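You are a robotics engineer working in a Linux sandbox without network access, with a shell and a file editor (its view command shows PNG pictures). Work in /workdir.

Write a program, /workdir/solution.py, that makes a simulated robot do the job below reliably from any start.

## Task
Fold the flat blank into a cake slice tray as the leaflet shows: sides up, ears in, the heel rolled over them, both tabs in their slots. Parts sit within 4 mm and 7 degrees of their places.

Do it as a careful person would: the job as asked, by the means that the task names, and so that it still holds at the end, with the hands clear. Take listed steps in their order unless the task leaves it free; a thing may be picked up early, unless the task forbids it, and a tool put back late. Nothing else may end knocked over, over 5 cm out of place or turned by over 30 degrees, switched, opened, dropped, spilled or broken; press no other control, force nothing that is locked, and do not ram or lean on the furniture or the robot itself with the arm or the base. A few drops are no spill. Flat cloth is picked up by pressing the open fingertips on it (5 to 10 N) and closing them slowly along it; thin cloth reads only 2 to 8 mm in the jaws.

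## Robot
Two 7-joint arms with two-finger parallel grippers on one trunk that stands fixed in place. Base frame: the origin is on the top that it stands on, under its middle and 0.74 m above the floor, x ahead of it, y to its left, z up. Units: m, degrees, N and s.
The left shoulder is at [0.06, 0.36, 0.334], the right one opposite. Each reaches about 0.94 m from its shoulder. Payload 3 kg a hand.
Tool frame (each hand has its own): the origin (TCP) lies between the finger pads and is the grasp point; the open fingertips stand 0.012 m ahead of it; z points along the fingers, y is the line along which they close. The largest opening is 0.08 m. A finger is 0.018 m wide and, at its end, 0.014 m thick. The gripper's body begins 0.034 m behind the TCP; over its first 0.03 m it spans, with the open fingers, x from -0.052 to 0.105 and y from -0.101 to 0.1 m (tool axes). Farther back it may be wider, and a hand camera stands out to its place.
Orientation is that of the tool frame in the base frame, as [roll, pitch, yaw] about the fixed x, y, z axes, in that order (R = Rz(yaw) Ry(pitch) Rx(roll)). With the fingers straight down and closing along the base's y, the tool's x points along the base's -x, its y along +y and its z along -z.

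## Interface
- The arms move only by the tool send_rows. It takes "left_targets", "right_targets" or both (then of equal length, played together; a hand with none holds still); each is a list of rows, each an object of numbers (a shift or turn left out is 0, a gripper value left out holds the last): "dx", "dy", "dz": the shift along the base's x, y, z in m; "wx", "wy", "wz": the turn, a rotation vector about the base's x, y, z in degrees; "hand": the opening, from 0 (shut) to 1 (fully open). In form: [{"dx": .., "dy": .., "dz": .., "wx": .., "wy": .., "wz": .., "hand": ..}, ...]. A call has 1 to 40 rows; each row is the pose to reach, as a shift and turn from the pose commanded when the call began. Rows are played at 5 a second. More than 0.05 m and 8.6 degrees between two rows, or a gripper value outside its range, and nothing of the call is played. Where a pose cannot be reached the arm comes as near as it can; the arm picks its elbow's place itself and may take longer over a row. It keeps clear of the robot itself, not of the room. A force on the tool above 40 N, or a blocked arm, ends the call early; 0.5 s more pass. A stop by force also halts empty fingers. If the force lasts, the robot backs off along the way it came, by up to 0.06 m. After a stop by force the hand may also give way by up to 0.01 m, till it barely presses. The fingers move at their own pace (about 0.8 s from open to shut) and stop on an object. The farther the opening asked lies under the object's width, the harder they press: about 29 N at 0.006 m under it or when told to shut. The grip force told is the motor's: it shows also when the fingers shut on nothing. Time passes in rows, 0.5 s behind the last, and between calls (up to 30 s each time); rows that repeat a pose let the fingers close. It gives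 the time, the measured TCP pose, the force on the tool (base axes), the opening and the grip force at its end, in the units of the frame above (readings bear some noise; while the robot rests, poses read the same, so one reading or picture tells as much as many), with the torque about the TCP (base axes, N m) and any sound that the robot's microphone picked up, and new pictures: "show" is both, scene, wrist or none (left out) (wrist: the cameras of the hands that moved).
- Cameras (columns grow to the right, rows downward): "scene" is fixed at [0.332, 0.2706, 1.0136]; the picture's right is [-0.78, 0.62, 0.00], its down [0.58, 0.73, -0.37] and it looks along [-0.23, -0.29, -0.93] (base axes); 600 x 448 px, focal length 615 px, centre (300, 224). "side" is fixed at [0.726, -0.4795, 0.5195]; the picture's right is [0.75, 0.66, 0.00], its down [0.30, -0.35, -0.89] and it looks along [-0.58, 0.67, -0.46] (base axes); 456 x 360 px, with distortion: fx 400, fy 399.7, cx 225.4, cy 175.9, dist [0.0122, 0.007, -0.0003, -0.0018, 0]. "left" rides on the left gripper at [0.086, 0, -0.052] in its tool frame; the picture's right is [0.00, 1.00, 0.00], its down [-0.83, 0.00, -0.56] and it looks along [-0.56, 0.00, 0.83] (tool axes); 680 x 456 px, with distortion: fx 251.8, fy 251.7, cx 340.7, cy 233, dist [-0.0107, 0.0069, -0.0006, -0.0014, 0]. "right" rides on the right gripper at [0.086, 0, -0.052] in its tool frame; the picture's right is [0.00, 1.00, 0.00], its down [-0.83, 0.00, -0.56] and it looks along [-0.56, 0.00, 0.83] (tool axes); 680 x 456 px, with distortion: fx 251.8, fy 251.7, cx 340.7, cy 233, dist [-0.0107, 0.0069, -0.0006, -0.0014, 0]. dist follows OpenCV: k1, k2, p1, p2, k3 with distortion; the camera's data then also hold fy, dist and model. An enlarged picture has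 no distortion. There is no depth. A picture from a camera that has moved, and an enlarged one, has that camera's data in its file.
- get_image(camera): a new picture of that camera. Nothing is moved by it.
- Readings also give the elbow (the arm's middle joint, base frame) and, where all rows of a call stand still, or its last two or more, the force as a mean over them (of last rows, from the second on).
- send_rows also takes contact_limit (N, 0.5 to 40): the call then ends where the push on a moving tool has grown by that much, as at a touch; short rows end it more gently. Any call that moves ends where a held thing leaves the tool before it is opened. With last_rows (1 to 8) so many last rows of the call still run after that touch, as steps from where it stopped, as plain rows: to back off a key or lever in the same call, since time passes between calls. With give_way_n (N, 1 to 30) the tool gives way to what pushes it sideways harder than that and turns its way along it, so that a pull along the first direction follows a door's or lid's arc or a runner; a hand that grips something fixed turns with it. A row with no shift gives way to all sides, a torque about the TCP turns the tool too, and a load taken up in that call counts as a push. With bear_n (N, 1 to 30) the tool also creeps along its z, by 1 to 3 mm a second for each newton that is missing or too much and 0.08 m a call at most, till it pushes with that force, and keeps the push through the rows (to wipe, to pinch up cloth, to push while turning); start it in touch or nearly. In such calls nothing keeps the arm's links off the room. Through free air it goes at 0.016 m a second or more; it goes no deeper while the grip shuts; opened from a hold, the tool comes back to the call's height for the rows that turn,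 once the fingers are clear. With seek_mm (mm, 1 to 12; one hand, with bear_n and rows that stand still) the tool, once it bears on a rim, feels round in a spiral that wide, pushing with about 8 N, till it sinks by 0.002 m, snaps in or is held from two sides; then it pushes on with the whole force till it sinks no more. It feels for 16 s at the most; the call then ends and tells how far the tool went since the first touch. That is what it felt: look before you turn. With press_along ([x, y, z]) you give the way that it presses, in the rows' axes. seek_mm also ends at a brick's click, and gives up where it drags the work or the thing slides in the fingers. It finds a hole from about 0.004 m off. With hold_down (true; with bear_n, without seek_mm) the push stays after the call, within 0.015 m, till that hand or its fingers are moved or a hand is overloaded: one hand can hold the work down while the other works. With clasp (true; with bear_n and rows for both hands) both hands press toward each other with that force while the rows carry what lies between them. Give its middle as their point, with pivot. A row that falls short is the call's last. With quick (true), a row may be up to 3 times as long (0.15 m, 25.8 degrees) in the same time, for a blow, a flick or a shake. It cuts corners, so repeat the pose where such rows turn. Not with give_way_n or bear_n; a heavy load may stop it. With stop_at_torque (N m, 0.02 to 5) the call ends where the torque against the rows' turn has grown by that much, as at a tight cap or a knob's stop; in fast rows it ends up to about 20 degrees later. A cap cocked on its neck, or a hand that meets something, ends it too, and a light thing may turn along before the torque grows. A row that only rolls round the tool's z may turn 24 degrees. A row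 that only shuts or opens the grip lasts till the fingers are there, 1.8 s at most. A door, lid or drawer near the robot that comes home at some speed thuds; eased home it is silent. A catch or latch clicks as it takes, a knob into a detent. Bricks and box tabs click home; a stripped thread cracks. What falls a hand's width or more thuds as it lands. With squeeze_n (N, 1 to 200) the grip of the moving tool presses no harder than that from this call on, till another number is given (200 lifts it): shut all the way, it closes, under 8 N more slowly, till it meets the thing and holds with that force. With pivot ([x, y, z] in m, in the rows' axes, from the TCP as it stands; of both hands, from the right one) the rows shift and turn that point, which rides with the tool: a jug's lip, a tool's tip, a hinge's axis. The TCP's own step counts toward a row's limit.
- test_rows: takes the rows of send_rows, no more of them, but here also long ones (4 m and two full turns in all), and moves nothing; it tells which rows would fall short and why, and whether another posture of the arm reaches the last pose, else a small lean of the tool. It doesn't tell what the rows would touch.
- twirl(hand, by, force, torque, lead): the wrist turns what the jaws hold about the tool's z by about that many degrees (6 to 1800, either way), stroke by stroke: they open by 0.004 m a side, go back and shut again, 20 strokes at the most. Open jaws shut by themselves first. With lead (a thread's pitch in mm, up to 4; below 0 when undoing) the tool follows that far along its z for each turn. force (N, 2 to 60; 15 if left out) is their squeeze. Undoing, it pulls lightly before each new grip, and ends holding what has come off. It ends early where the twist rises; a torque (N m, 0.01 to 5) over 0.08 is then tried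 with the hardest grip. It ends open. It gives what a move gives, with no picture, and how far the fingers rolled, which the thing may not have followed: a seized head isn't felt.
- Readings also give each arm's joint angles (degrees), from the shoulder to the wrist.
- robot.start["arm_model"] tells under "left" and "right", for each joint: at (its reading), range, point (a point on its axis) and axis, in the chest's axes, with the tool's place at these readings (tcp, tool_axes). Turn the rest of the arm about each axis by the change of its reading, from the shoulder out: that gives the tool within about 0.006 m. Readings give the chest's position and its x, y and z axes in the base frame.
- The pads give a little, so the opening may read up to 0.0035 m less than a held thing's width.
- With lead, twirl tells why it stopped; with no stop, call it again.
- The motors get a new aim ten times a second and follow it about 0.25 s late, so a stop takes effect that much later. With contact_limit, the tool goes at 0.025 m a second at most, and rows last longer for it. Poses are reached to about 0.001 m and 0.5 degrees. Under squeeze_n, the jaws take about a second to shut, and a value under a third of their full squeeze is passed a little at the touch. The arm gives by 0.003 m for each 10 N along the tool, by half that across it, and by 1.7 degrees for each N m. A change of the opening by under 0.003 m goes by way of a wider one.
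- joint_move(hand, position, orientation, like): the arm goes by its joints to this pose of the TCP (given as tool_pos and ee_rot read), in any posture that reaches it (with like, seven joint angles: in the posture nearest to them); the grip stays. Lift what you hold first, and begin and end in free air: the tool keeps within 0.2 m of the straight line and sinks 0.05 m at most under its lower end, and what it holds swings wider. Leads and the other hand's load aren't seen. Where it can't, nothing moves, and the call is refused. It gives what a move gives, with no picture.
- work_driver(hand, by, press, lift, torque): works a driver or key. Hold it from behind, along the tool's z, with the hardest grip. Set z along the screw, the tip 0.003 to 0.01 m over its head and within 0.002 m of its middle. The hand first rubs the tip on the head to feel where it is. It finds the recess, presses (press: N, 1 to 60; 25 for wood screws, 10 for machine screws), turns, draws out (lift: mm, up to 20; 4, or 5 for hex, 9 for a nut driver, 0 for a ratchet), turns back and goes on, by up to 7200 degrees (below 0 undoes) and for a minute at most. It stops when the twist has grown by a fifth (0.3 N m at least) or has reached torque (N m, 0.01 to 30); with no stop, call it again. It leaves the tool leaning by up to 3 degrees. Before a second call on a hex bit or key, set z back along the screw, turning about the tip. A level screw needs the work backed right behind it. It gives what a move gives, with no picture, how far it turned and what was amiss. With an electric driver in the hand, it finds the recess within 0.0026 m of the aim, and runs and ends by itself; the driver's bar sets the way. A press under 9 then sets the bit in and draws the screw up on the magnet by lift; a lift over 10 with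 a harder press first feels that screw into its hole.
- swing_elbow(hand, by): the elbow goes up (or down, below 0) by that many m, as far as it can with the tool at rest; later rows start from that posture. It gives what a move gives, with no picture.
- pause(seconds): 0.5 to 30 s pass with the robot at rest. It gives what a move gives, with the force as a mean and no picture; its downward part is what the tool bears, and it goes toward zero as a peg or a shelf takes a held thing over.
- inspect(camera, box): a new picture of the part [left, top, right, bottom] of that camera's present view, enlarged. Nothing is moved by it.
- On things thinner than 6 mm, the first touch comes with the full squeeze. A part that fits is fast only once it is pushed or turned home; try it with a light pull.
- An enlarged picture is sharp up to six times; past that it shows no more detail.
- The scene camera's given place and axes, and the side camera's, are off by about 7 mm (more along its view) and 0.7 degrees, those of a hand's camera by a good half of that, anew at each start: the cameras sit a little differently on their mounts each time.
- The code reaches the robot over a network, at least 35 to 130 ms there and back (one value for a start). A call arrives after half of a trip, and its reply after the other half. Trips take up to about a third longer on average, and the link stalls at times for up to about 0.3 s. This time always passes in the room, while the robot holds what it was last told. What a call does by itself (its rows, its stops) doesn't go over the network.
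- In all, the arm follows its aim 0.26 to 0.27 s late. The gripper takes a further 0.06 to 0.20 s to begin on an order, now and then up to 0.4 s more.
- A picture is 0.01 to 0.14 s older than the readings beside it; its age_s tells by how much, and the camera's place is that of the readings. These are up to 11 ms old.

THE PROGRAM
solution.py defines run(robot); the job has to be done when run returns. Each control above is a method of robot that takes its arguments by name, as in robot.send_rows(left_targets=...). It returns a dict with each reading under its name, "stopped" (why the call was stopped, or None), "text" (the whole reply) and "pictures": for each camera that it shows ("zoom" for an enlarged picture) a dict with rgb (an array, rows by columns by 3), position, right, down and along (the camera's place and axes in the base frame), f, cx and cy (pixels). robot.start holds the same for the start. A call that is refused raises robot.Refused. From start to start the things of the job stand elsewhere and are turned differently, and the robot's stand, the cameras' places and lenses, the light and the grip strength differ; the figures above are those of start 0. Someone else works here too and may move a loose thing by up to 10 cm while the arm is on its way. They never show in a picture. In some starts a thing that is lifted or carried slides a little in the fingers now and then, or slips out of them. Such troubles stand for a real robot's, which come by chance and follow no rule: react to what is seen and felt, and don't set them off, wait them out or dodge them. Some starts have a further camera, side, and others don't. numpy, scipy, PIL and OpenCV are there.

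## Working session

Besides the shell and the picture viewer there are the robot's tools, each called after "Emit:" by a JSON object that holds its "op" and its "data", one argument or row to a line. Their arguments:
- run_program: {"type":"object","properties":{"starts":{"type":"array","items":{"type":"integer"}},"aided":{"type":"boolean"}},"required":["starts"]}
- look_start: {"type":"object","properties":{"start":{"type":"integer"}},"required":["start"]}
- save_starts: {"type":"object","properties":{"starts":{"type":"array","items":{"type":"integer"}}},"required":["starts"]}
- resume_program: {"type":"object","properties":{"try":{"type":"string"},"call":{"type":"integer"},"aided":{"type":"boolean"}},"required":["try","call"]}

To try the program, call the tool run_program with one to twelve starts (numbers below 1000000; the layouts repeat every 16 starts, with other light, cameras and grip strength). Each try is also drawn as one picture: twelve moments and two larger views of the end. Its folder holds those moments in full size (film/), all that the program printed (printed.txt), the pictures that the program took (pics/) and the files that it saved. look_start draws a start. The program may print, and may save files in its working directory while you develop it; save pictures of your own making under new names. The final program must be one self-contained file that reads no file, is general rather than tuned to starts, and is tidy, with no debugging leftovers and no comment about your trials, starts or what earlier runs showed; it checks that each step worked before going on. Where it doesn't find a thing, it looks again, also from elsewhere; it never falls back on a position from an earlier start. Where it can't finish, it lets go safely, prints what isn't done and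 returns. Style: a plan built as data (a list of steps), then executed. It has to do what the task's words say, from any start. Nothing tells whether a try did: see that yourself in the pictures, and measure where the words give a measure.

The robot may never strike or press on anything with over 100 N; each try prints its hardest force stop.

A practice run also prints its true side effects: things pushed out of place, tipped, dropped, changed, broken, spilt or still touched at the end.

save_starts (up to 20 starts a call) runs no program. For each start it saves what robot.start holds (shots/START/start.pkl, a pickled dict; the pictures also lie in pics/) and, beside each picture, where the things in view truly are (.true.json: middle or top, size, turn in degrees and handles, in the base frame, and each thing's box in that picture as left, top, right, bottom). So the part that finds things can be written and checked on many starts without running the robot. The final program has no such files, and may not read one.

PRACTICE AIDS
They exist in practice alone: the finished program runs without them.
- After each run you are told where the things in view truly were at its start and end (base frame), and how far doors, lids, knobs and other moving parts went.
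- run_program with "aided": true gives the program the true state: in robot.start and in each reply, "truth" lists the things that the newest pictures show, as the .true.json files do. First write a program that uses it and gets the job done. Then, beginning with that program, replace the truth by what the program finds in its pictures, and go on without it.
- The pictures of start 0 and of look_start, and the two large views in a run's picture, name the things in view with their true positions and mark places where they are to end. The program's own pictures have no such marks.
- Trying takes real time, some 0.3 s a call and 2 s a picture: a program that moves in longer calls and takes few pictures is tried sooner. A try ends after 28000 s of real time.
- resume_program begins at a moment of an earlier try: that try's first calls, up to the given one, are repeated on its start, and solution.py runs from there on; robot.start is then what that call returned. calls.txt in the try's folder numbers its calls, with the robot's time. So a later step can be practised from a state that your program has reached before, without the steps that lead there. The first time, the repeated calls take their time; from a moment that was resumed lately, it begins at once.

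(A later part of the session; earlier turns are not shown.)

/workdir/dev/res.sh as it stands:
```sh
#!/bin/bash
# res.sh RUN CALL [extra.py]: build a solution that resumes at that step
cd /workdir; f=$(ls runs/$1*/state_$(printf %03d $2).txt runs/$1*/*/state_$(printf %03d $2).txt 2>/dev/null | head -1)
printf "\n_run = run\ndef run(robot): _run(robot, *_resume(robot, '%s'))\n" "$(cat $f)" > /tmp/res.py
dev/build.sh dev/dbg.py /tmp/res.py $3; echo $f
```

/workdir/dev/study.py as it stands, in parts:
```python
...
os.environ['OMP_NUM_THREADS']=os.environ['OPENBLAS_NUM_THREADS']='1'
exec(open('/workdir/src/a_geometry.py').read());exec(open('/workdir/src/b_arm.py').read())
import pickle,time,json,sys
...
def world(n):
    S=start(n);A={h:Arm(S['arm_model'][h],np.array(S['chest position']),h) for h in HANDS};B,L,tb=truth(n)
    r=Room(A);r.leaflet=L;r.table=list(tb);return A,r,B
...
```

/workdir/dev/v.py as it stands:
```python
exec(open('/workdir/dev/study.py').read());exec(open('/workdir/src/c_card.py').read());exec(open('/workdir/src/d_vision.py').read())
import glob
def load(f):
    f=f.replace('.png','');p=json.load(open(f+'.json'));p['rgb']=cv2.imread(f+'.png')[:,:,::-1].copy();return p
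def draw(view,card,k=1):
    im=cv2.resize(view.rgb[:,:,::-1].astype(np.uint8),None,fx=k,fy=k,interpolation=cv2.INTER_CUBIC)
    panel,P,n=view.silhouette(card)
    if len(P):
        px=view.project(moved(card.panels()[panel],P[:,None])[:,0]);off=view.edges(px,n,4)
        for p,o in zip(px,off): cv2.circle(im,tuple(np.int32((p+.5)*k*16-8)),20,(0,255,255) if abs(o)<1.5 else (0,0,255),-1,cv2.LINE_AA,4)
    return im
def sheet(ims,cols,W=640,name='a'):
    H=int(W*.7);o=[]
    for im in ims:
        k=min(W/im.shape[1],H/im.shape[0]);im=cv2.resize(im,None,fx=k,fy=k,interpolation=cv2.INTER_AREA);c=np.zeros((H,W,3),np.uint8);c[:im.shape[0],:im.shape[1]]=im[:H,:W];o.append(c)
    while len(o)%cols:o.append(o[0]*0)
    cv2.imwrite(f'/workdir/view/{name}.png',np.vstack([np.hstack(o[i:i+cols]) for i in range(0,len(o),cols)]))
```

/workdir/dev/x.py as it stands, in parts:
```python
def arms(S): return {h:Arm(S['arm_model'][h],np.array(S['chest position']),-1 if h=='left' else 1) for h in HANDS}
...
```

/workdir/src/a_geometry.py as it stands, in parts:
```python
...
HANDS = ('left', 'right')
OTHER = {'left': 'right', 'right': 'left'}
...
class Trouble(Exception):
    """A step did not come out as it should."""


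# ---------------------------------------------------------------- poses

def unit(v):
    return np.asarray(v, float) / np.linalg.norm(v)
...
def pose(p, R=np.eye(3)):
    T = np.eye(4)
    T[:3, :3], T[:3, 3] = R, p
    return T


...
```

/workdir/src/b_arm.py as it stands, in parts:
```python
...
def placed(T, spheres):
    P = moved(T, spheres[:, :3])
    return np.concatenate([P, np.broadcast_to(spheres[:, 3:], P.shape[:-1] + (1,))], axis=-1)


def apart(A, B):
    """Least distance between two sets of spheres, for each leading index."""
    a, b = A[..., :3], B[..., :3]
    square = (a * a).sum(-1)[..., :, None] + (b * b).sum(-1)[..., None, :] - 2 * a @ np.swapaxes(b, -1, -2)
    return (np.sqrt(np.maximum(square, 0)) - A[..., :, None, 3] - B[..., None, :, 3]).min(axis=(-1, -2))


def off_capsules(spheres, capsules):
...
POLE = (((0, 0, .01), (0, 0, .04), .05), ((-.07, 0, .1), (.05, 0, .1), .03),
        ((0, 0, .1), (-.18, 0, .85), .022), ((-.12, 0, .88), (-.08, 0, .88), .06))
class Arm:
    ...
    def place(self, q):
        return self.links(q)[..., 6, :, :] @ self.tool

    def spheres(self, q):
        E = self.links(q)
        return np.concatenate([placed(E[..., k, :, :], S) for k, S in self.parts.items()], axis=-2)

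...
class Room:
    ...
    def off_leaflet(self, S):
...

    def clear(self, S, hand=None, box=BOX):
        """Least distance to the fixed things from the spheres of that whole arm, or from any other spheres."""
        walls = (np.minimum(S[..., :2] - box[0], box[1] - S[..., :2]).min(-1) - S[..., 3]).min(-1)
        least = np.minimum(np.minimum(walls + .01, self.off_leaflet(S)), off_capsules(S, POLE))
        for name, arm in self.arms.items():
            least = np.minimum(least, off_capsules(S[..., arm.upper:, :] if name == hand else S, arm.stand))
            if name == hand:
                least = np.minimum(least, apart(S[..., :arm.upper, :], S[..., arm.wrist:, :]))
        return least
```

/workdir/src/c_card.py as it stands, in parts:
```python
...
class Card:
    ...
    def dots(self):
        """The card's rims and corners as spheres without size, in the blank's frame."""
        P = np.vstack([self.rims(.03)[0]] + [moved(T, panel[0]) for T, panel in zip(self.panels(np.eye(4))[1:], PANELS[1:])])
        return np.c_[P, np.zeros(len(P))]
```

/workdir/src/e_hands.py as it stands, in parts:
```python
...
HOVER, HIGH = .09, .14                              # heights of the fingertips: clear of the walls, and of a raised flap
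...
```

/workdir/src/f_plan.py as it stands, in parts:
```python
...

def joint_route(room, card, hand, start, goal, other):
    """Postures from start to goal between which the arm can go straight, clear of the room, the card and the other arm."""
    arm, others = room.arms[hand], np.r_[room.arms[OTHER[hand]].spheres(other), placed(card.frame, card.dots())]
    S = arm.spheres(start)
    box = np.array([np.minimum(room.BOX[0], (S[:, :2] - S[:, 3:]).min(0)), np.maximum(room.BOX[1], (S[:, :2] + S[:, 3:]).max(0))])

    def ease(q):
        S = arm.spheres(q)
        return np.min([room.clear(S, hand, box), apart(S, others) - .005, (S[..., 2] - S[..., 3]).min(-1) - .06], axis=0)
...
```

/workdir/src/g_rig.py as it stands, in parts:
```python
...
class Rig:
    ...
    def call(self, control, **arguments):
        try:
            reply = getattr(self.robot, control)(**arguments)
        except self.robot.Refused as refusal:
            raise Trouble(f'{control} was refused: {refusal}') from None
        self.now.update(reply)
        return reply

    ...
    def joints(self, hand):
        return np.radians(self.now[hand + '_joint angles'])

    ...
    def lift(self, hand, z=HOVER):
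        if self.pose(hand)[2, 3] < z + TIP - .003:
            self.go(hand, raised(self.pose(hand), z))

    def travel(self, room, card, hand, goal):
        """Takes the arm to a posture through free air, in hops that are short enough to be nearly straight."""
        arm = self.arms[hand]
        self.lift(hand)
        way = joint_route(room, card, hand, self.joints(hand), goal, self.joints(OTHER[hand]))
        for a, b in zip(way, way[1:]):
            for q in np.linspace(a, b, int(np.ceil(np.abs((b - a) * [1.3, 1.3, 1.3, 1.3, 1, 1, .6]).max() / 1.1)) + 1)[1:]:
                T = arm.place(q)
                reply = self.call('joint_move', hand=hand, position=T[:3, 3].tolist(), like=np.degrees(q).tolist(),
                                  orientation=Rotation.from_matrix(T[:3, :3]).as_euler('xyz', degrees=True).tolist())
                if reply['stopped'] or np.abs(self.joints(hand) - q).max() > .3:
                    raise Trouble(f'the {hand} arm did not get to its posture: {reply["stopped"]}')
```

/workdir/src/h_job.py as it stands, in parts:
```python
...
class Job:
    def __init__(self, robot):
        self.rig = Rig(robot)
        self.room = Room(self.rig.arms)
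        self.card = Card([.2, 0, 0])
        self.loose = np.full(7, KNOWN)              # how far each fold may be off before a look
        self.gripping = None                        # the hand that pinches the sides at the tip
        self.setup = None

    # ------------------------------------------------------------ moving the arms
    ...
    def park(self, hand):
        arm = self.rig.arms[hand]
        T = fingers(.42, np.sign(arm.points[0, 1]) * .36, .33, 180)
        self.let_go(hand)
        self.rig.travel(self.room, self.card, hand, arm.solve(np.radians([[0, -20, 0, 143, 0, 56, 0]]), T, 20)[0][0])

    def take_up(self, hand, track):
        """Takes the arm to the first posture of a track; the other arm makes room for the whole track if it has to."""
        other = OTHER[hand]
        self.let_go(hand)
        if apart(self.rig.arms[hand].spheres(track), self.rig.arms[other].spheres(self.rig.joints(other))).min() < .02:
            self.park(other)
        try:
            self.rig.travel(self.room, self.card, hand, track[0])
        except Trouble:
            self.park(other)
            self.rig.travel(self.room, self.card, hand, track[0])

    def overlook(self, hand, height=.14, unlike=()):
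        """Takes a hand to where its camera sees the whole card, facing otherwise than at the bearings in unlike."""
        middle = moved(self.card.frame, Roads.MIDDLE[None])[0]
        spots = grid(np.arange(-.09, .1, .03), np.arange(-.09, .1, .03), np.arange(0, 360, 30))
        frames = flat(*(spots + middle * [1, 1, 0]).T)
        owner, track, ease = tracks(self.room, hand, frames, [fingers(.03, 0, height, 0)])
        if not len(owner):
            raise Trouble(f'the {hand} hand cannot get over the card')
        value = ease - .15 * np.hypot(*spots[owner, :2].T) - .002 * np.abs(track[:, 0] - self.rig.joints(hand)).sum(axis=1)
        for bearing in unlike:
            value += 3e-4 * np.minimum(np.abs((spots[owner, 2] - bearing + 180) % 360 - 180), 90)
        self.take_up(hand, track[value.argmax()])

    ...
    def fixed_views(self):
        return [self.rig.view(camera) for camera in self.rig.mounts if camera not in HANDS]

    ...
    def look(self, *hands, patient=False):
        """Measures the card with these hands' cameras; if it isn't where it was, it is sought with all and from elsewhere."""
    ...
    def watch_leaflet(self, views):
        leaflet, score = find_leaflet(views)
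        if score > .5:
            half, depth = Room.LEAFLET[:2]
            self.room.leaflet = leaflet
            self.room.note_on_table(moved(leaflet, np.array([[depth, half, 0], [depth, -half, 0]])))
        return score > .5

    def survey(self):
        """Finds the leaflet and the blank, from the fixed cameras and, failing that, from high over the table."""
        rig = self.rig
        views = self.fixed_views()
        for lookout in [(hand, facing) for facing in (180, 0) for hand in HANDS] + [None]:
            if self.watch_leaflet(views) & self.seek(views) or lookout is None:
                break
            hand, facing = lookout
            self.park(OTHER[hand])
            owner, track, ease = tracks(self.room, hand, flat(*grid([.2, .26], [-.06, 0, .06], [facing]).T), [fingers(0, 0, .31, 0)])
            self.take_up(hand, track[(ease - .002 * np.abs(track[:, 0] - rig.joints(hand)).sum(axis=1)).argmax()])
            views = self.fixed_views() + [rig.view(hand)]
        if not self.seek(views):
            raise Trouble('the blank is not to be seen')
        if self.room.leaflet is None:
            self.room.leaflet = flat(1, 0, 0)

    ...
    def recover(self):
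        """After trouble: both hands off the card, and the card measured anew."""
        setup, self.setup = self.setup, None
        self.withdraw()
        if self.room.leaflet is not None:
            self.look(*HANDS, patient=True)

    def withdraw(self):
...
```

View /workdir/runs/042_start7/film.png

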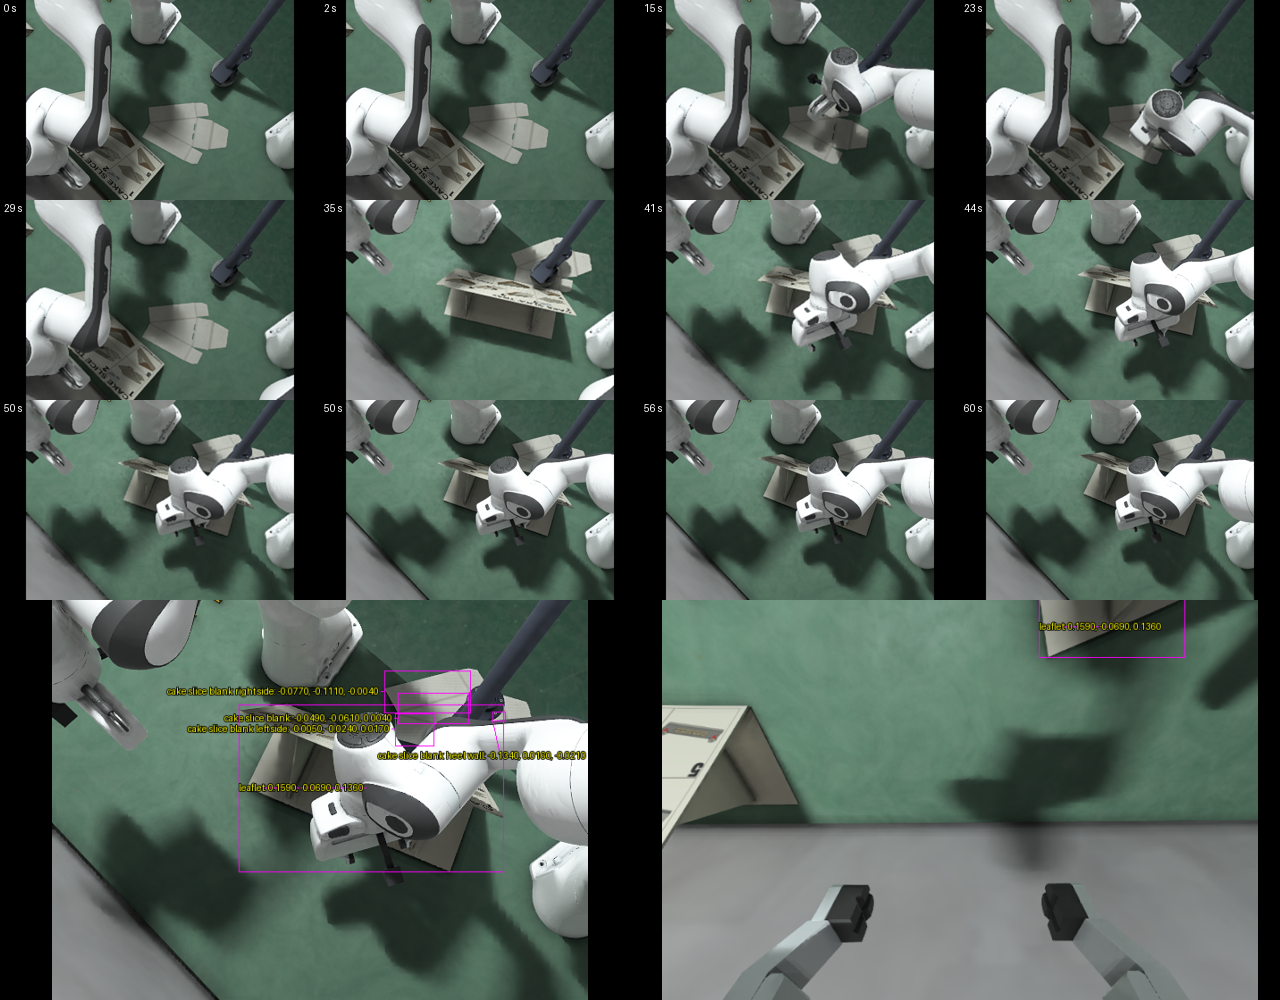

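```bash
cd /workdir && cat > /tmp/t.py <<'E'
exec(open('/workdir/dev/v.py').read())
for f in('e_hands','f_plan'):exec(open(f'/workdir/src/{f}.py').read())
for n in range(16):
    A,room,B=world(n);print(n,[(A[h].tool[:3,3].round(3).tolist(),round(room.off_leaflet(A[h].spheres(A[h].at)),3),round(room.clear(A[h].spheres(A[h].at),h),3)) for h in HANDS],room.leaflet[:2,3])
A,room,B=world(7);a=A['right'];g=np.radians([33,-11,36,148,8,44,31])
for q in np.linspace(a.at,g,11): print(np.degrees(q).round(),a.place(q)[:3,3],room.off_leaflet(a.spheres(q)).round(3))
E
python3 /tmp/t.py; sed -n 14,22p runs/042_start7/calls.txt
```

```text
0 [([0.485, 0.347, 0.307], np.float64(0.249), np.float64(0.029)), ([0.526, -0.049, 0.334], np.float64(0.251), np.float64(-0.012))] [-0.11 -0.03]
1 [([0.553, 0.088, 0.238], np.float64(0.002), np.float64(-0.039)), ([0.55, -0.342, 0.316], np.float64(0.114), np.float64(-0.036))] [ 0.344 -0.004]
2 [([0.478, -0.08, 0.3], np.float64(0.021), np.float64(0.021)), ([0.44, -0.513, 0.341], np.float64(0.154), np.float64(-0.048))] [ 0.28 -0.11]
3 [([0.539, 0.151, 0.332], np.float64(0.054), np.float64(-0.025)), ([0.442, -0.344, 0.315], np.float64(0.145), np.float64(0.072))] [0.408 0.008]
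4 [([0.485, 0.006, 0.268], np.float64(0.02), np.float64(0.02)), ([0.494, -0.455, 0.256], np.float64(0.062), np.float64(0.01))] [ 0.382 -0.115]
5 [([0.546, 0.124, 0.257], np.float64(0.002), np.float64(-0.032)), ([0.483, -0.272, 0.303], np.float64(0.024), np.float64(0.024))] [ 0.316 -0.104]
6 [([0.502, 0.186, 0.235], np.float64(0.019), np.float64(0.012)), ([0.468, -0.127, 0.238], np.float64(0.05), np.float64(0.045))] [0.416 0.047]
7 [([0.592, 0.339, 0.306], np.float64(0.177), np.float64(-0.078)), ([0.592, -0.137, 0.274], np.float64(-0.005), np.float64(-0.078))] [ 0.418 -0.138]
8 [([0.529, 0.26, 0.291], np.float64(0.22), np.float64(-0.015)), ([0.556, -0.146, 0.318], np.float64(0.216), np.float64(-0.042))] [-0.07  0.01]
9 [([0.556, -0.069, 0.304], np.float64(0.025), np.float64(-0.042)), ([0.408, -0.387, 0.235], np.float64(0.075), np.float64(0.075))] [ 0.396 -0.082]
10 [([0.516, 0.43, 0.287], np.float64(0.24), np.float64(-0.002)), ([0.538, -0.003, 0.242], np.float64(0.263), np.float64(-0.024))] [-0.1   0.05]
11 [([0.591, 0.288, 0.244], np.float64(0.047), np.float64(-0.077)), ([0.453, -0.174, 0.337], np.float64(0.088), np.float64(0.022))] [ 0.379 -0.068]
12 [([0.529, 0.253, 0.322], np.float64(0.057), np.float64(-0.015)), ([0.528, -0.293, 0.301], np.float64(0.055), np.float64(-0.014))] [ 0.428 -0.005]
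13 [([0.484, -0.032, 0.241], np.float64(0.013), np.float64(0.013)), ([0.45, -0.42, 0.342], np.float64(0.113), np.float64(0.045))] [ 0.388 -0.119]
14 [([0.483, -0.04, 0.305], np.float64(0.026), np.float64(0.026)), ([0.346, -0.45, 0.275], np.float64(0.228), np.float64(0.015))] [0.314 0.011]
15 [([0.479, 0.316, 0.336], np.float64(0.208), np.float64(0.035)), ([0.529, -0.104, 0.31], np.float64(0.226), np.float64(-0.015))] [-0.065  0.04 ]
[ 17.   8.   6. 117.  -1.  55.  23.] [ 0.592 -0.137  0.274] -0.005
[ 19.   6.   9. 120.  -0.  54.  24.] [ 0.559 -0.099  0.271] -0.006
[ 20.   5.  12. 123.   1.  53.  25.] [ 0.524 -0.066  0.268] 0.019
[ 22.   3.  15. 126.   2.  52.  26.] [ 0.486 -0.037  0.264] 0.044
[ 23.   1.  18. 129.   3.  51.  26.] [ 0.447 -0.013  0.259] 0.075
[ 25.  -1.  21. 132.   3.  49.  27.] [0.407 0.007 0.253] 0.104
[ 27.  -3.  24. 136.   4.  48.  28.] [0.367 0.021 0.247] 0.133
[ 28.  -5.  27. 139.   5.  47.  29.] [0.327 0.031 0.239] 0.162
[ 30.  -7.  30. 142.   6.  46.  29.] [0.289 0.036 0.231] 0.189
[ 31.  -9.  33. 145.   7.  45.  30.] [0.252 0.037 0.222] 0.215
[ 33. -11.  36. 148.   8.  44.  31.] [0.218 0.033 0.212] 0.239
14 25.0 s joint_move
15 26.8 s joint_move
16 28.6 s joint_move
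17 30.3 s joint_move
18 31.1 s joint_move
19 32.2 s joint_move
20 32.3 s get_image
21 32.4 s get_image
22 35.2 s joint_move
```

```bash
cd /workdir && cat > /tmp/t.py <<'E'
exec(open('/workdir/dev/v.py').read())
sheet([cv2.imread(f'shots/{n}/pics/000_{h}.png') for n in (7,2,4,14,12,1) for h in ('right','left')],4,420)
E
python3 /tmp/t.py
```

```text
(no output)
```

View /workdir/view/a.png

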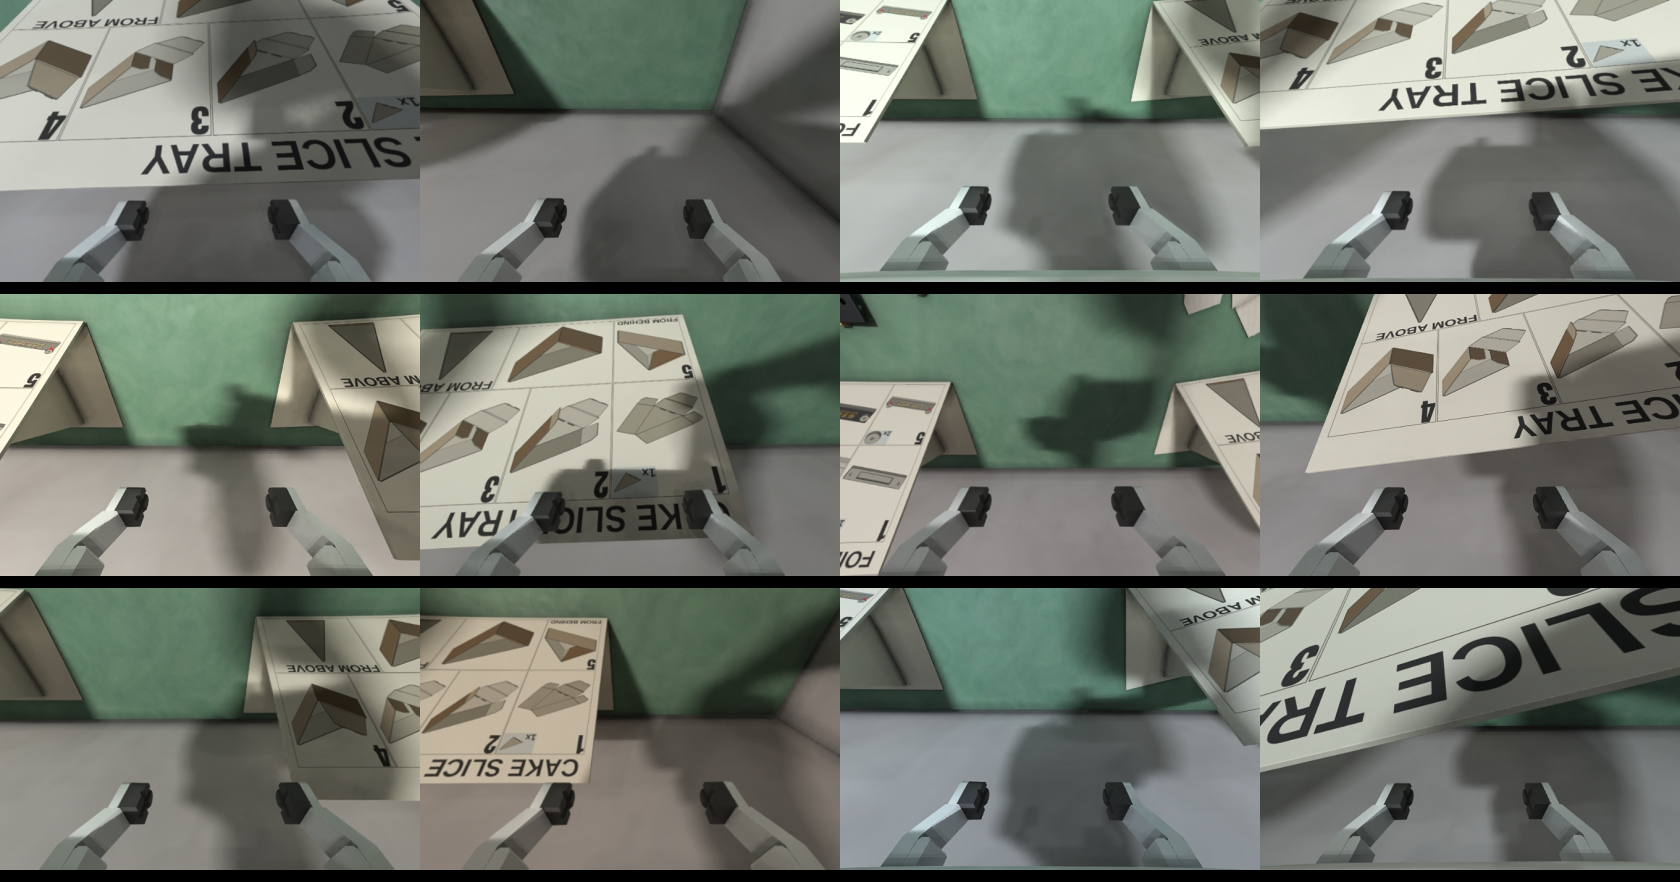

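```bash
cd /workdir
python3 - <<'E'
p='/workdir/src/b_arm.py';s=open(p).read()
a=s.index("    def clear(")
s=s[:a]+'''    def gaps(self, S, hand=None):
        """Distances from the spheres of that whole arm, or any other spheres, to the leaflet, the walls and the robot."""
        walls = (np.minimum(S[..., :2] - self.BOX[0], self.BOX[1] - S[..., :2]).min(-1) - S[..., 3]).min(-1)
        robot = off_capsules(S, POLE)
        for name, arm in self.arms.items():
            robot = np.minimum(robot, off_capsules(S[..., arm.upper:, :] if name == hand else S, arm.stand))
            if name == hand:
                robot = np.minimum(robot, apart(S[..., :arm.upper, :], S[..., arm.wrist:, :]))
        return [self.off_leaflet(S), walls + .01, robot]

    def clear(self, S, hand=None):
        return np.min(self.gaps(S, hand), axis=0)
'''
open(p,'w').write(s)

p='/workdir/src/a_geometry.py';s=open(p).read()
s=s.replace('''as it should."""
''','''as it should."""


class NoWay(Trouble):
    """A move could not be begun."""
''');open(p,'w').write(s)

p='/workdir/src/f_plan.py';s=open(p).read()
a=s.index("def joint_route(")
s=s[:a]+'''def joint_route(room, card, hand, start, goal, other, seed):
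    """Postures from start to goal between which the arm can go straight, clear of the room, the card and the other arm."""
    arm, obstacles = room.arms[hand], (room.arms[OTHER[hand]].spheres(other), placed(card.frame, card.dots()))

    def gaps(q):
        S = arm.spheres(q)
        return np.stack(room.gaps(S, hand) + [apart(S, O) for O in obstacles] + [(S[..., 2] - S[..., 3]).min(-1) - .05], axis=-1)

    def line(a, b):
        return np.linspace(a, b, int(np.abs(b - a).max() / .04) + 2)

    def free(q):
        """Where an end is tighter than is wanted, the way has to gain room as it leaves that end."""
        need = (at_ends + np.abs(q[:, None] - ends).max(axis=-1)[..., None] * wanted * 2).min(axis=1) - .001
        return (gaps(q) >= np.minimum(need, wanted)).all(axis=-1)

    def advance(tree, toward):
        """Grows the tree toward a posture as far as it is free; True if it gets there."""
        nearest = min(tree, key=lambda way: np.abs(way[-1] - toward).sum())
        q = line(nearest[-1], toward)
        blocked = np.flatnonzero(~free(q))
        if not len(blocked) or blocked[0] > 2:
            tree.append(nearest + [q[blocked[0] - 2 if len(blocked) else -1]])
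        return not len(blocked)

    def shortened(way):
        for _ in range(40):
            (a, b), (s, t) = np.sort(random.choice(len(way) - 1, 2, replace=False)), random.uniform(size=2)
            p, q = way[a] + s * (way[a + 1] - way[a]), way[b] + t * (way[b + 1] - way[b])
            if free(line(p, q)).all():
                way = way[:a + 1] + [p, q] + way[b + 1:]
        kept = [0]
        while kept[-1] < len(way) - 1:
            kept.append(next((j for j in range(len(way) - 1, kept[-1] + 1, -1) if free(line(way[kept[-1]], way[j])).all()), kept[-1] + 1))
        return [way[j] for j in kept]

    ends, random = np.array([start, goal]), np.random.default_rng(seed)
    at_ends = gaps(ends)
    low, high = np.maximum(ends.min(axis=0) - .7, arm.lo + .1), np.minimum(ends.max(axis=0) + .7, arm.hi - .1)
    for wanted in np.outer([1, .5], [.03, .01, .015, .025, .02, .02]):
        if not seed and free(line(start, goal)).all():
            return [start, goal]
        trees, found = ([[start]], [[goal]]), []
        for i in range(800):
            grown, rest = trees if i % 2 else trees[::-1]
            advance(grown, random.uniform(low, high))
            if len(grown) > 1 and advance(rest, grown[-1][-1]):
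                found.append(shortened(trees[0][-1] + trees[1][-1][-2::-1]))
                trees = [[start]], [[goal]]
                if len(found) == 4:
                    break
        if found:
            return min(found, key=lambda way: np.abs(np.diff(way, axis=0)).sum())
    raise NoWay(f'the {hand} arm has no free way')
'''
open(p,'w').write(s)

p='/workdir/src/g_rig.py';s=open(p).read()
s=s.replace("raise Trouble(f'{control} was refused","raise NoWay(f'{control} was refused")
a=s.index("    def travel(")
s=s[:a]+'''    def hop(self, hand, q):
        T = self.arms[hand].place(q)
        reply = self.call('joint_move', hand=hand, position=T[:3, 3].tolist(), like=np.degrees(q).tolist(),
                          orientation=Rotation.from_matrix(T[:3, :3]).as_euler('xyz', degrees=True).tolist())
        if reply['stopped']:
            raise Trouble(f'the {hand} arm {reply["stopped"]}')
        if np.abs(self.joints(hand) - q).max() > .3:
            raise NoWay(f'the {hand} arm took another posture')

    def travel(self, room, card, hand, goal):
        """Takes the arm to a posture through free air, in hops that are short enough to be nearly straight."""
        self.lift(hand)
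        for attempt in range(3):
            if np.abs(self.joints(hand) - goal).max() < .02:
                return
            way = joint_route(room, card, hand, self.joints(hand), goal, self.joints(OTHER[hand]), attempt)
            try:
                for a, b in zip(way, way[1:]):
                    hops = np.abs((b - a) * [1.3, 1.3, 1.3, 1.3, 1, 1, .6]).max() * (1 + attempt) / 1.1
                    for q in np.linspace(a, b, int(hops) + 2)[1:]:
                        self.hop(hand, q)
                return
            except NoWay:
                continue
        raise NoWay(f'the {hand} arm does not get to its posture')
'''
open(p,'w').write(s)

p='/workdir/src/h_job.py';s=open(p).read()
s=s.replace('''        except Trouble:
            self.park(other)''','''        except NoWay:
            self.park(other)''')
s=s.replace('''        value = ease - .15 * np.hypot(*spots[owner, :2].T) - .002 * np.abs(track[:, 0] - self.rig.joints(hand)).sum(axis=1)''','''        value = ease - .15 * np.hypot(*spots[owner, :2].T) - .005 * np.abs(track[:, 0] - self.rig.joints(hand)) @ [1, 1, 1, 1, 1, 1, .2]''')
s=s.replace("value += 3e-4 * np.minimum","value += 2e-4 * np.minimum")
s=s.replace('''        rig = self.rig
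        views = self.fixed_views()
        for lookout''','''        rig = self.rig
        for hand in HANDS:
            if rig.pose(hand)[2, 3] > HIGH + .05:
                rig.lift(hand, .32)
        views = self.fixed_views()
        for lookout''')
s=s.replace('''        if self.room.leaflet is not None:
            self.look(*HANDS, patient=True)''','''        if self.room.leaflet is not None:
            self.watch_leaflet(self.fixed_views())
            self.look(*HANDS, patient=True)''').replace("        setup, self.setup = self.setup, None\n","        self.setup = None\n")
open(p,'w').write(s)
E
echo 'ATTEMPTS = 1' > dev/once.py; dev/build.sh dev/dbg.py dev/once.py
```

```text
(no output)
```

Emit:
{"op": "run_program", "data": {
  "starts": [7],
  "aided": true
}}

```text
start 7: the program ran to its end; ended at 203 s after 104 calls; force stops 0; side effects: none; picture: runs/043_start7/film.png
truly, at the start (base frame, m): cake slice blank middle [0.293, -0.001, 0.001], turned -148.0 degrees; leaflet middle [0.514, -0.135, 0.133], turned -88.0 degrees; cake slice blank left side middle [0.347, 0.021, 0.001], turned to -0.0 degrees (shut 90.0, open 0.0); cake slice blank right side middle [0.249, -0.041, 0.001], turned to -0.0 degrees (shut 90.0, open 0.0)
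truly, at the end (base frame, m): cake slice blank middle [0.356, 0.162, 0.001], turned 130.0 degrees; cake slice blank left side middle [0.38, 0.124, 0.027], turned to 58.7 degrees (shut 90.0, open 0.0); cake slice blank right side middle [0.323, 0.192, 0.026], turned to 57.5 degrees (shut 90.0, open 0.0); cake slice blank right ear middle [0.385, 0.287, 0.026], turned to 0.4 degrees (shut 107.0, open 0.0); cake slice blank left ear middle [0.484, 0.168, 0.026], turned to 0.3 degrees (shut 107.0, open 0.0); cake slice blank heel wall middle [0.446, 0.237, 0.001], turned to -0.0 degrees (shut 90.0, open 0.0); cake slice blank wall top middle [0.471, 0.258, 0.001], turned to 0.2 degrees (shut 90.0, open 0.0); cake slice blank inner wall middle [0.494, 0.277, 0.001], turned to 0.0 degrees (shut 90.0, open 0.0); leaflet middle [0.514, -0.135, 0.133], turned -88.0 degrees
truly, parts that move: cake slice blank left side turns from 90 (shut) to 0 (open) degrees: -0 at the start, -0 to 118.7 on the way, 58.7 at the end; cake slice blank right side turns from 90 (shut) to 0 (open) degrees: -0 at the start, -0 to 116.7 on the way, 57.5 at the end; cake slice blank left ear turns from 107 (shut) to 0 (open) degrees: -0 at the start, -0 to 0.4 on the way, 0.3 at the end; cake slice blank heel wall turns from 90 (shut) to 0 (open) degrees: -0 at the start, -0 to 0.2 on the way, -0 at the end; cake slice blank wall top turns from 90 (shut) to 0 (open) degrees: -0 at the start, -0 to 0.2 on the way, 0.2 at the end; cake slice blank inner wall turns from 90 (shut) to 0 (open) degrees: -0 at the start, -0 to 0.1 on the way, 0 at the end; cake slice blank right ear turns from 107 (shut) to 0 (open) degrees: -0 at the start, -0 to 0.4 on the way, 0.4 at the end
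F 0.7 -4.4 19.7 g 79.8
  [79] send l n1 p -10.8 18.2 2.0 F 0.7 -4.3 23.5 g 79.8
  [80] send r n6 p 181.0 -81.6 89.3 F 0.0 0.2 0.6 g 0.0
[82] fit 0.4206 0.2181 -141.1 moved [ 0.882 -0.795] -0.2 folds [58 0 0 0 0 0 0] agree 0.64 stray 0.01 doubt 0.2 0.3 0.1 | err 1.8 -1.6 -0.1 true [59 0 0 0 0 0 0]
  [83] send r n1 p 180.2 -80.8 75.1 F -0.1 -0.4 -0.6 g 0.0
  [84] send r n3 p 178.6 -82.4 6.8 F -0.4 0.7 1.4 g 0.0
  [85] send r n1 p 179.4 -80.1 0.6 F 0.4 1.2 -0.4 g 0.0
  [86] send r n6 bear p 177.2 -72.9 1.7 F 1.3 -3.1 -0.5 g 0.0
  [87] send r n22 bear p 175.5 -66.0 27.4 F 1.3 -3.3 -0.2 g 0.0
  [88] send r n22 bear p 169.5 -47.7 49.7 F 1.6 -3.3 2.9 g 0.0
  [89] send r n4 p 171.3 -57.4 52.4 F -0.2 0.0 0.4 g 0.0
  [90] send r n4 p 181.6 -84.5 49.3 F -0.9 0.2 0.3 g 0.0
[92] fit 0.4226 0.2180 -140.1 moved [-1.476 1.318] 0.9 folds [58 20 0 0 0 0 0] agree 0.46 stray 0.01 doubt 0.3 0.3 0.2 | err 0.6 -1.7 -0.1 true [59 23 0 0 0 0 0]
  [93] send r n5 p 178.5 -79.0 10.0 F 1.4 1.0 0.5 g 0.0
  [94] send r n39 p 155.3 -0.1 41.7 F 0.6 -1.4 -0.6 g 0.0
  [95] send r n13 p 175.3 -67.3 89.8 F -0.4 -0.8 0.2 g 0.0
  [96] send l n4 p -9.2 17.6 83.9 F 0.8 0.1 0.3 g 79.8
  [97] send l n2 p -10.6 -17.2 89.2 F -0.0 -0.4 0.6 g 79.8
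[99] fit 0.4226 0.2177 -140.0 moved [0.166 0.188] 0.2 folds [59 55 0 0 0 0 0] agree 1.00 stray 0.04 doubt 0.3 0.3 0.1 | err 0.7 0.2 0.0 true [59 58 0 0 0 0 0]
== [99] turn the left ear in t 255
[99] setup ears_ways of 1: None t 255
[99] setup ears_ways of 30133: ease 20 val 11 [0.37  0.232] 70 tip left 90 [[-38, 3, 27, 159, -4, 19, -117], [80, 31, -19, 114, 16, 38, 71]] t 269
[99] leg right u 0.165 f 0 steps 16 to [0.404 0.243] 145 q [57, 19, 6, 132, -4, 29, 26]
  [100] join l n0 p -53.6 -58.0 90.8 F -0.0 -0.6 0.3 g 79.8 q [-51, 4, 61, 157, -27, 28, -7] dq 3
  [101] join l n0 p -118.9 -110.1 194.0 F -0.4 0.7 0.4 g 79.8 q [-28, -15, 32, 153, -14, 47, -3] dq 1
  [102] join l n0 p -89.1 -110.9 330.1 F 0.1 0.6 0.7 g 79.8 q [0, -34, 0, 150, 0, 64, 0] dq 0
  [103] join r n0 p 205.1 -0.3 90.0 F -0.2 -0.4 0.7 g 0.0 q [58, 15, 7, 139, -4, 26, 28] dq 1
[104] fit 0.4216 0.2175 -140.0 moved [ 0.946 -0.52 ] 0.0 folds [58 56 0 0 0 0 0] agree 0.53 stray 0.09 doubt 0.6 0.7 0.2 | err 1.6 -0.3 0.0 true [59 58 0 0 0 0 0]
[104] find_card [  0.42    0.215 220.   ] score 0.29
turn the left ear in: the card is not where it was
not done: turn the left ear in; turn the right ear in; raise the heel wall; roll the heel over the ears and set the tabs; let go and see that the tray holds
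```

```bash
cd /workdir && head -90 runs/043_start7/printed.txt | cut -c1-220 | grep -v "send . n[1-4] p"
```

```text
== [0] find the blank and the leaflet t 3
[4] leaflet [ 0.424 -0.126] 1 score 0.88
[4] find_card [  0.253   0.086 302.   ] score 0.96
[4] find_card [  0.253   0.086 302.   ] score 0.96
== [4] measure the blank and the cameras t 9
  [5] join l n0 p 65.8 218.4 254.3 F -0.1 -0.0 0.3 g 79.8 q [22, -9, 5, 140, 2, 49, -64] dq 1
  [6] join l n0 p 45.8 25.0 190.1 F -0.2 0.6 -0.4 g 79.8 q [43, -16, 9, 158, 4, 38, -131] dq 0
[7] find_card [  0.239   0.074 302.   ] score 0.96
  [8] join l n0 p 60.0 -1.6 109.9 F 0.1 0.3 -0.4 g 79.8 q [50, 0, 8, 157, -1, 23, -181] dq 1
  [10] join l n0 p 53.2 12.2 125.0 F 0.4 0.6 -0.3 g 79.8 q [47, -4, 10, 158, 1, 26, -110] dq 2
  [11] join l n0 p 45.8 25.7 139.9 F -0.7 0.1 1.0 g 79.8 q [47, -7, 8, 159, 2, 28, -37] dq 0
  [13] join l n0 p -147.1 305.3 330.3 F 0.0 -0.7 0.1 g 79.8 q [0, -34, 0, 150, 0, 64, 0] dq 0
  [14] join r n0 p 3.3 -14.0 190.3 F -0.2 -0.2 1.2 g 80.0 q [54, -4, 14, 144, 2, 39, 97] dq 5
  [16] join r n0 p 28.3 3.3 151.1 F 1.1 -0.3 -0.8 g 80.0 q [52, 1, 12, 146, 0, 33, 4] dq 2
  [17] join r n0 p 56.7 14.6 110.2 F 0.7 -0.3 0.9 g 80.0 q [50, 7, 10, 147, -3, 26, -88] dq 3
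  [19] join r n0 p 15.6 26.5 140.1 F -0.4 -0.0 -0.6 g 80.0 q [48, 7, 16, 141, -4, 33, -173] dq 7
[22] fit 0.2461 0.0725 302.4 moved [4.719 5.407] 0.4 folds [0 0 0 0 0 0 0] agree 7.48 stray 0.00 doubt 0.1 0.1 0.2 | err 0.3 -0.2 0.4 true [0 0 0 0 0 0 0]
   mounts {'scene': [-0.93, -3.23, 2.3, 0.56, -0.24, 0.15], 'right': [1.79, -5.78, 1.04, 0.26, 0.08, 0.08], 'left': [3.45, -4.22, -0.78, 0.45, -0.07, -0.57], 'side': [2.51, 1.61, -0.64, -0.13, 0.24, 0.13]}
[22] fit 0.2461 0.0725 302.4 moved [-0.001 0.008] -0.0 folds [0 0 0 0 0 0 0] agree 5.68 stray 0.00 doubt 0.1 0.1 0.0 | err 0.3 -0.2 0.4 true [0 0 0 0 0 0 0]
[22] leaflet [ 0.419 -0.137] 1 score 0.94
== [22] fold the left side up t 47
[22] setup sides_ways of 1: None t 47
[22] setup sides_ways of 30133: ease 19 val 11 [0.423 0.219] -140 tip right -90 [[48, 15, 7, 140, -4, 26, 36], [-60, 8, 74, 159, -24, 20, -14]] t 65
[22] leg right u -0.018 f 0 steps 16 to [0.371 0.211] -135 q [45, 14, 22, 145, 11, 17, -66]
  [23] join r n0 p -8.3 10.5 114.2 F -0.4 -0.1 1.0 g 80.0 q [47, 10, 18, 142, 3, 25, -119] dq 1
  [24] join r n0 p -19.9 -0.1 90.0 F -0.6 0.9 -0.3 g 80.0 q [45, 14, 22, 145, 10, 17, -66] dq 0
[25] fit 0.2461 0.0719 302.4 moved [ 0.446 -0.312] 0.0 folds [0 0 0 0 0 0 0] agree 0.40 stray 0.00 doubt 0.3 0.3 0.2 | err 0.8 -0.5 0.4 true [0 0 0 0 0 0 0]
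  [26] send r n5 p -20.8 -0.9 4.6 F 0.2 -0.1 0.6 g 80.0
  [31] send r n40 p -59.1 128.1 3.6 F -1.6 -1.2 8.2 g 79.5
  [32] send r n20 p -55.0 201.9 3.5 F -0.5 -1.1 5.6 g 79.9
[34] fit 0.3690 0.2124 -133.4 moved [ 1.978 -3.009] 1.5 folds [0 0 0 0 0 0 0] agree 0.44 stray 0.00 doubt 0.3 0.3 0.2 | err 0.9 -0.7 0.6 true [0 0 0 0 0 0 0]
[34] setup sides_ways of 1: ease 3 val 1 [0.369 0.212] -133 tip right 90 [[86, 12, -26, 145, 13, 24, 19], [-3, 18, 32, 138, 158, -28, 4]] t 110
[34] leg right u -0.018 f 0 steps 4 to [0.423 0.219] -140 q [81, 37, -20, 107, 18, 29, 4]
  [35] send r n5 p -22.4 -0.9 5.0 F -0.9 0.1 0.0 g 79.9
  [40] send r n15 p -63.4 35.9 3.5 F 3.7 -1.9 10.3 g 79.9
[42] fit 0.4223 0.2185 -140.3 moved [0.261 1.176] -0.2 folds [0 0 0 0 0 0 0] agree 0.48 stray 0.00 doubt 0.3 0.3 0.2 | err 1.1 -0.3 -0.3 true [0 0 0 0 0 0 0]
[42] setup sides_ways of 1: ease 19 val 17 [0.422 0.218] -140 tip right -90 [[82, 16, -25, 140, 15, 27, 23], [-60, 8, 74, 159, -24, 20, -15]] t 124
  [44] join r n0 p 6.6 12.8 95.7 F -0.3 -0.5 0.3 g 79.9 q [78, 37, -22, 106, 19, 32, 9] dq 1
  [45] join r n0 p 84.2 49.4 97.4 F 0.4 0.5 -1.0 g 79.9 q [80, 27, -23, 123, 16, 29, 16] dq 0
  [46] join r n0 p 180.3 81.6 89.9 F -0.1 -0.0 -0.2 g 79.9 q [82, 16, -25, 140, 15, 27, 22] dq 0
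  [47] join l n0 p -105.5 -95.0 175.6 F 0.3 0.3 1.0 g 79.8 q [-28, -13, 35, 155, -13, 42, -6] dq 2
  [48] join l n0 p -9.6 -17.8 90.1 F -0.2 -1.3 0.2 g 79.8 q [-60, 7, 74, 160, -22, 20, -16] dq 2
[49] fit 0.4238 0.2173 -140.4 moved [-0.396 1.91 ] -0.1 folds [0 0 0 0 0 0 0] agree 0.67 stray 0.00 doubt 0.2 0.2 0.1 | err 0.7 1.4 -0.4 true [0 0 0 0 0 0 0]
  [50] send l n5 p -11.8 -18.8 3.3 F 0.9 -0.5 0.1 g 79.8
[57] fit 0.4225 0.2182 -140.5 moved [ 0.455 -1.544] -0.1 folds [0 0 0 0 0 0 0] agree 1.06 stray 0.01 doubt 0.1 0.1 0.1 | err 1.1 -0.3 -0.5 true [0 0 0 0 0 0 0]
  [61] send r n6 bear p 178.3 77.1 0.8 F 2.4 5.8 1.9 g 0.0
  [62] send r n22 bear p 176.8 71.2 26.7 F 1.8 2.3 -0.5 g 0.0
  [63] send r n22 bear p 170.8 52.9 49.5 F 2.7 2.3 0.8 g 0.0
[67] fit 0.4226 0.2181 -140.8 moved [-0.007 0.126] -0.2 folds [20 0 0 0 0 0 0] agree 0.98 stray 0.01 doubt 0.1 0.1 0.1 | err 0.3 0.1 0.2 true [23 0 0 0 0 0 0]
  [68] send r n5 p 179.5 79.2 7.5 F -0.2 -0.6 -0.4 g 0.0
  [69] send r n39 p 153.9 0.3 41.8 F -0.6 1.1 1.0 g 0.0
  [70] send r n13 p 175.1 67.2 89.6 F 0.3 0.2 -0.5 g 0.0
[74] fit 0.4218 0.2180 -140.8 moved [ 0.605 -0.408] -0.1 folds [57 0 0 0 0 0 0] agree 1.16 stray 0.02 doubt 0.2 0.2 0.1 | err 0.9 -0.4 0.2 true [59 0 0 0 0 0 0]
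== [74] fold the right side up t 192
  [75] send l n6 p -10.9 18.5 3.6 F -0.0 0.3 0.2 g 79.8
  [80] send r n6 p 181.0 -81.6 89.3 F 0.0 0.2 0.6 g 0.0
[82] fit 0.4206 0.2181 -141.1 moved [ 0.882 -0.795] -0.2 folds [58 0 0 0 0 0 0] agree 0.64 stray 0.01 doubt 0.2 0.3 0.1 | err 1.8 -1.6 -0.1 true [59 0 0 0 0 0 0]
  [86] send r n6 bear p 177.2 -72.9 1.7 F 1.3 -3.1 -0.5 g 0.0
```

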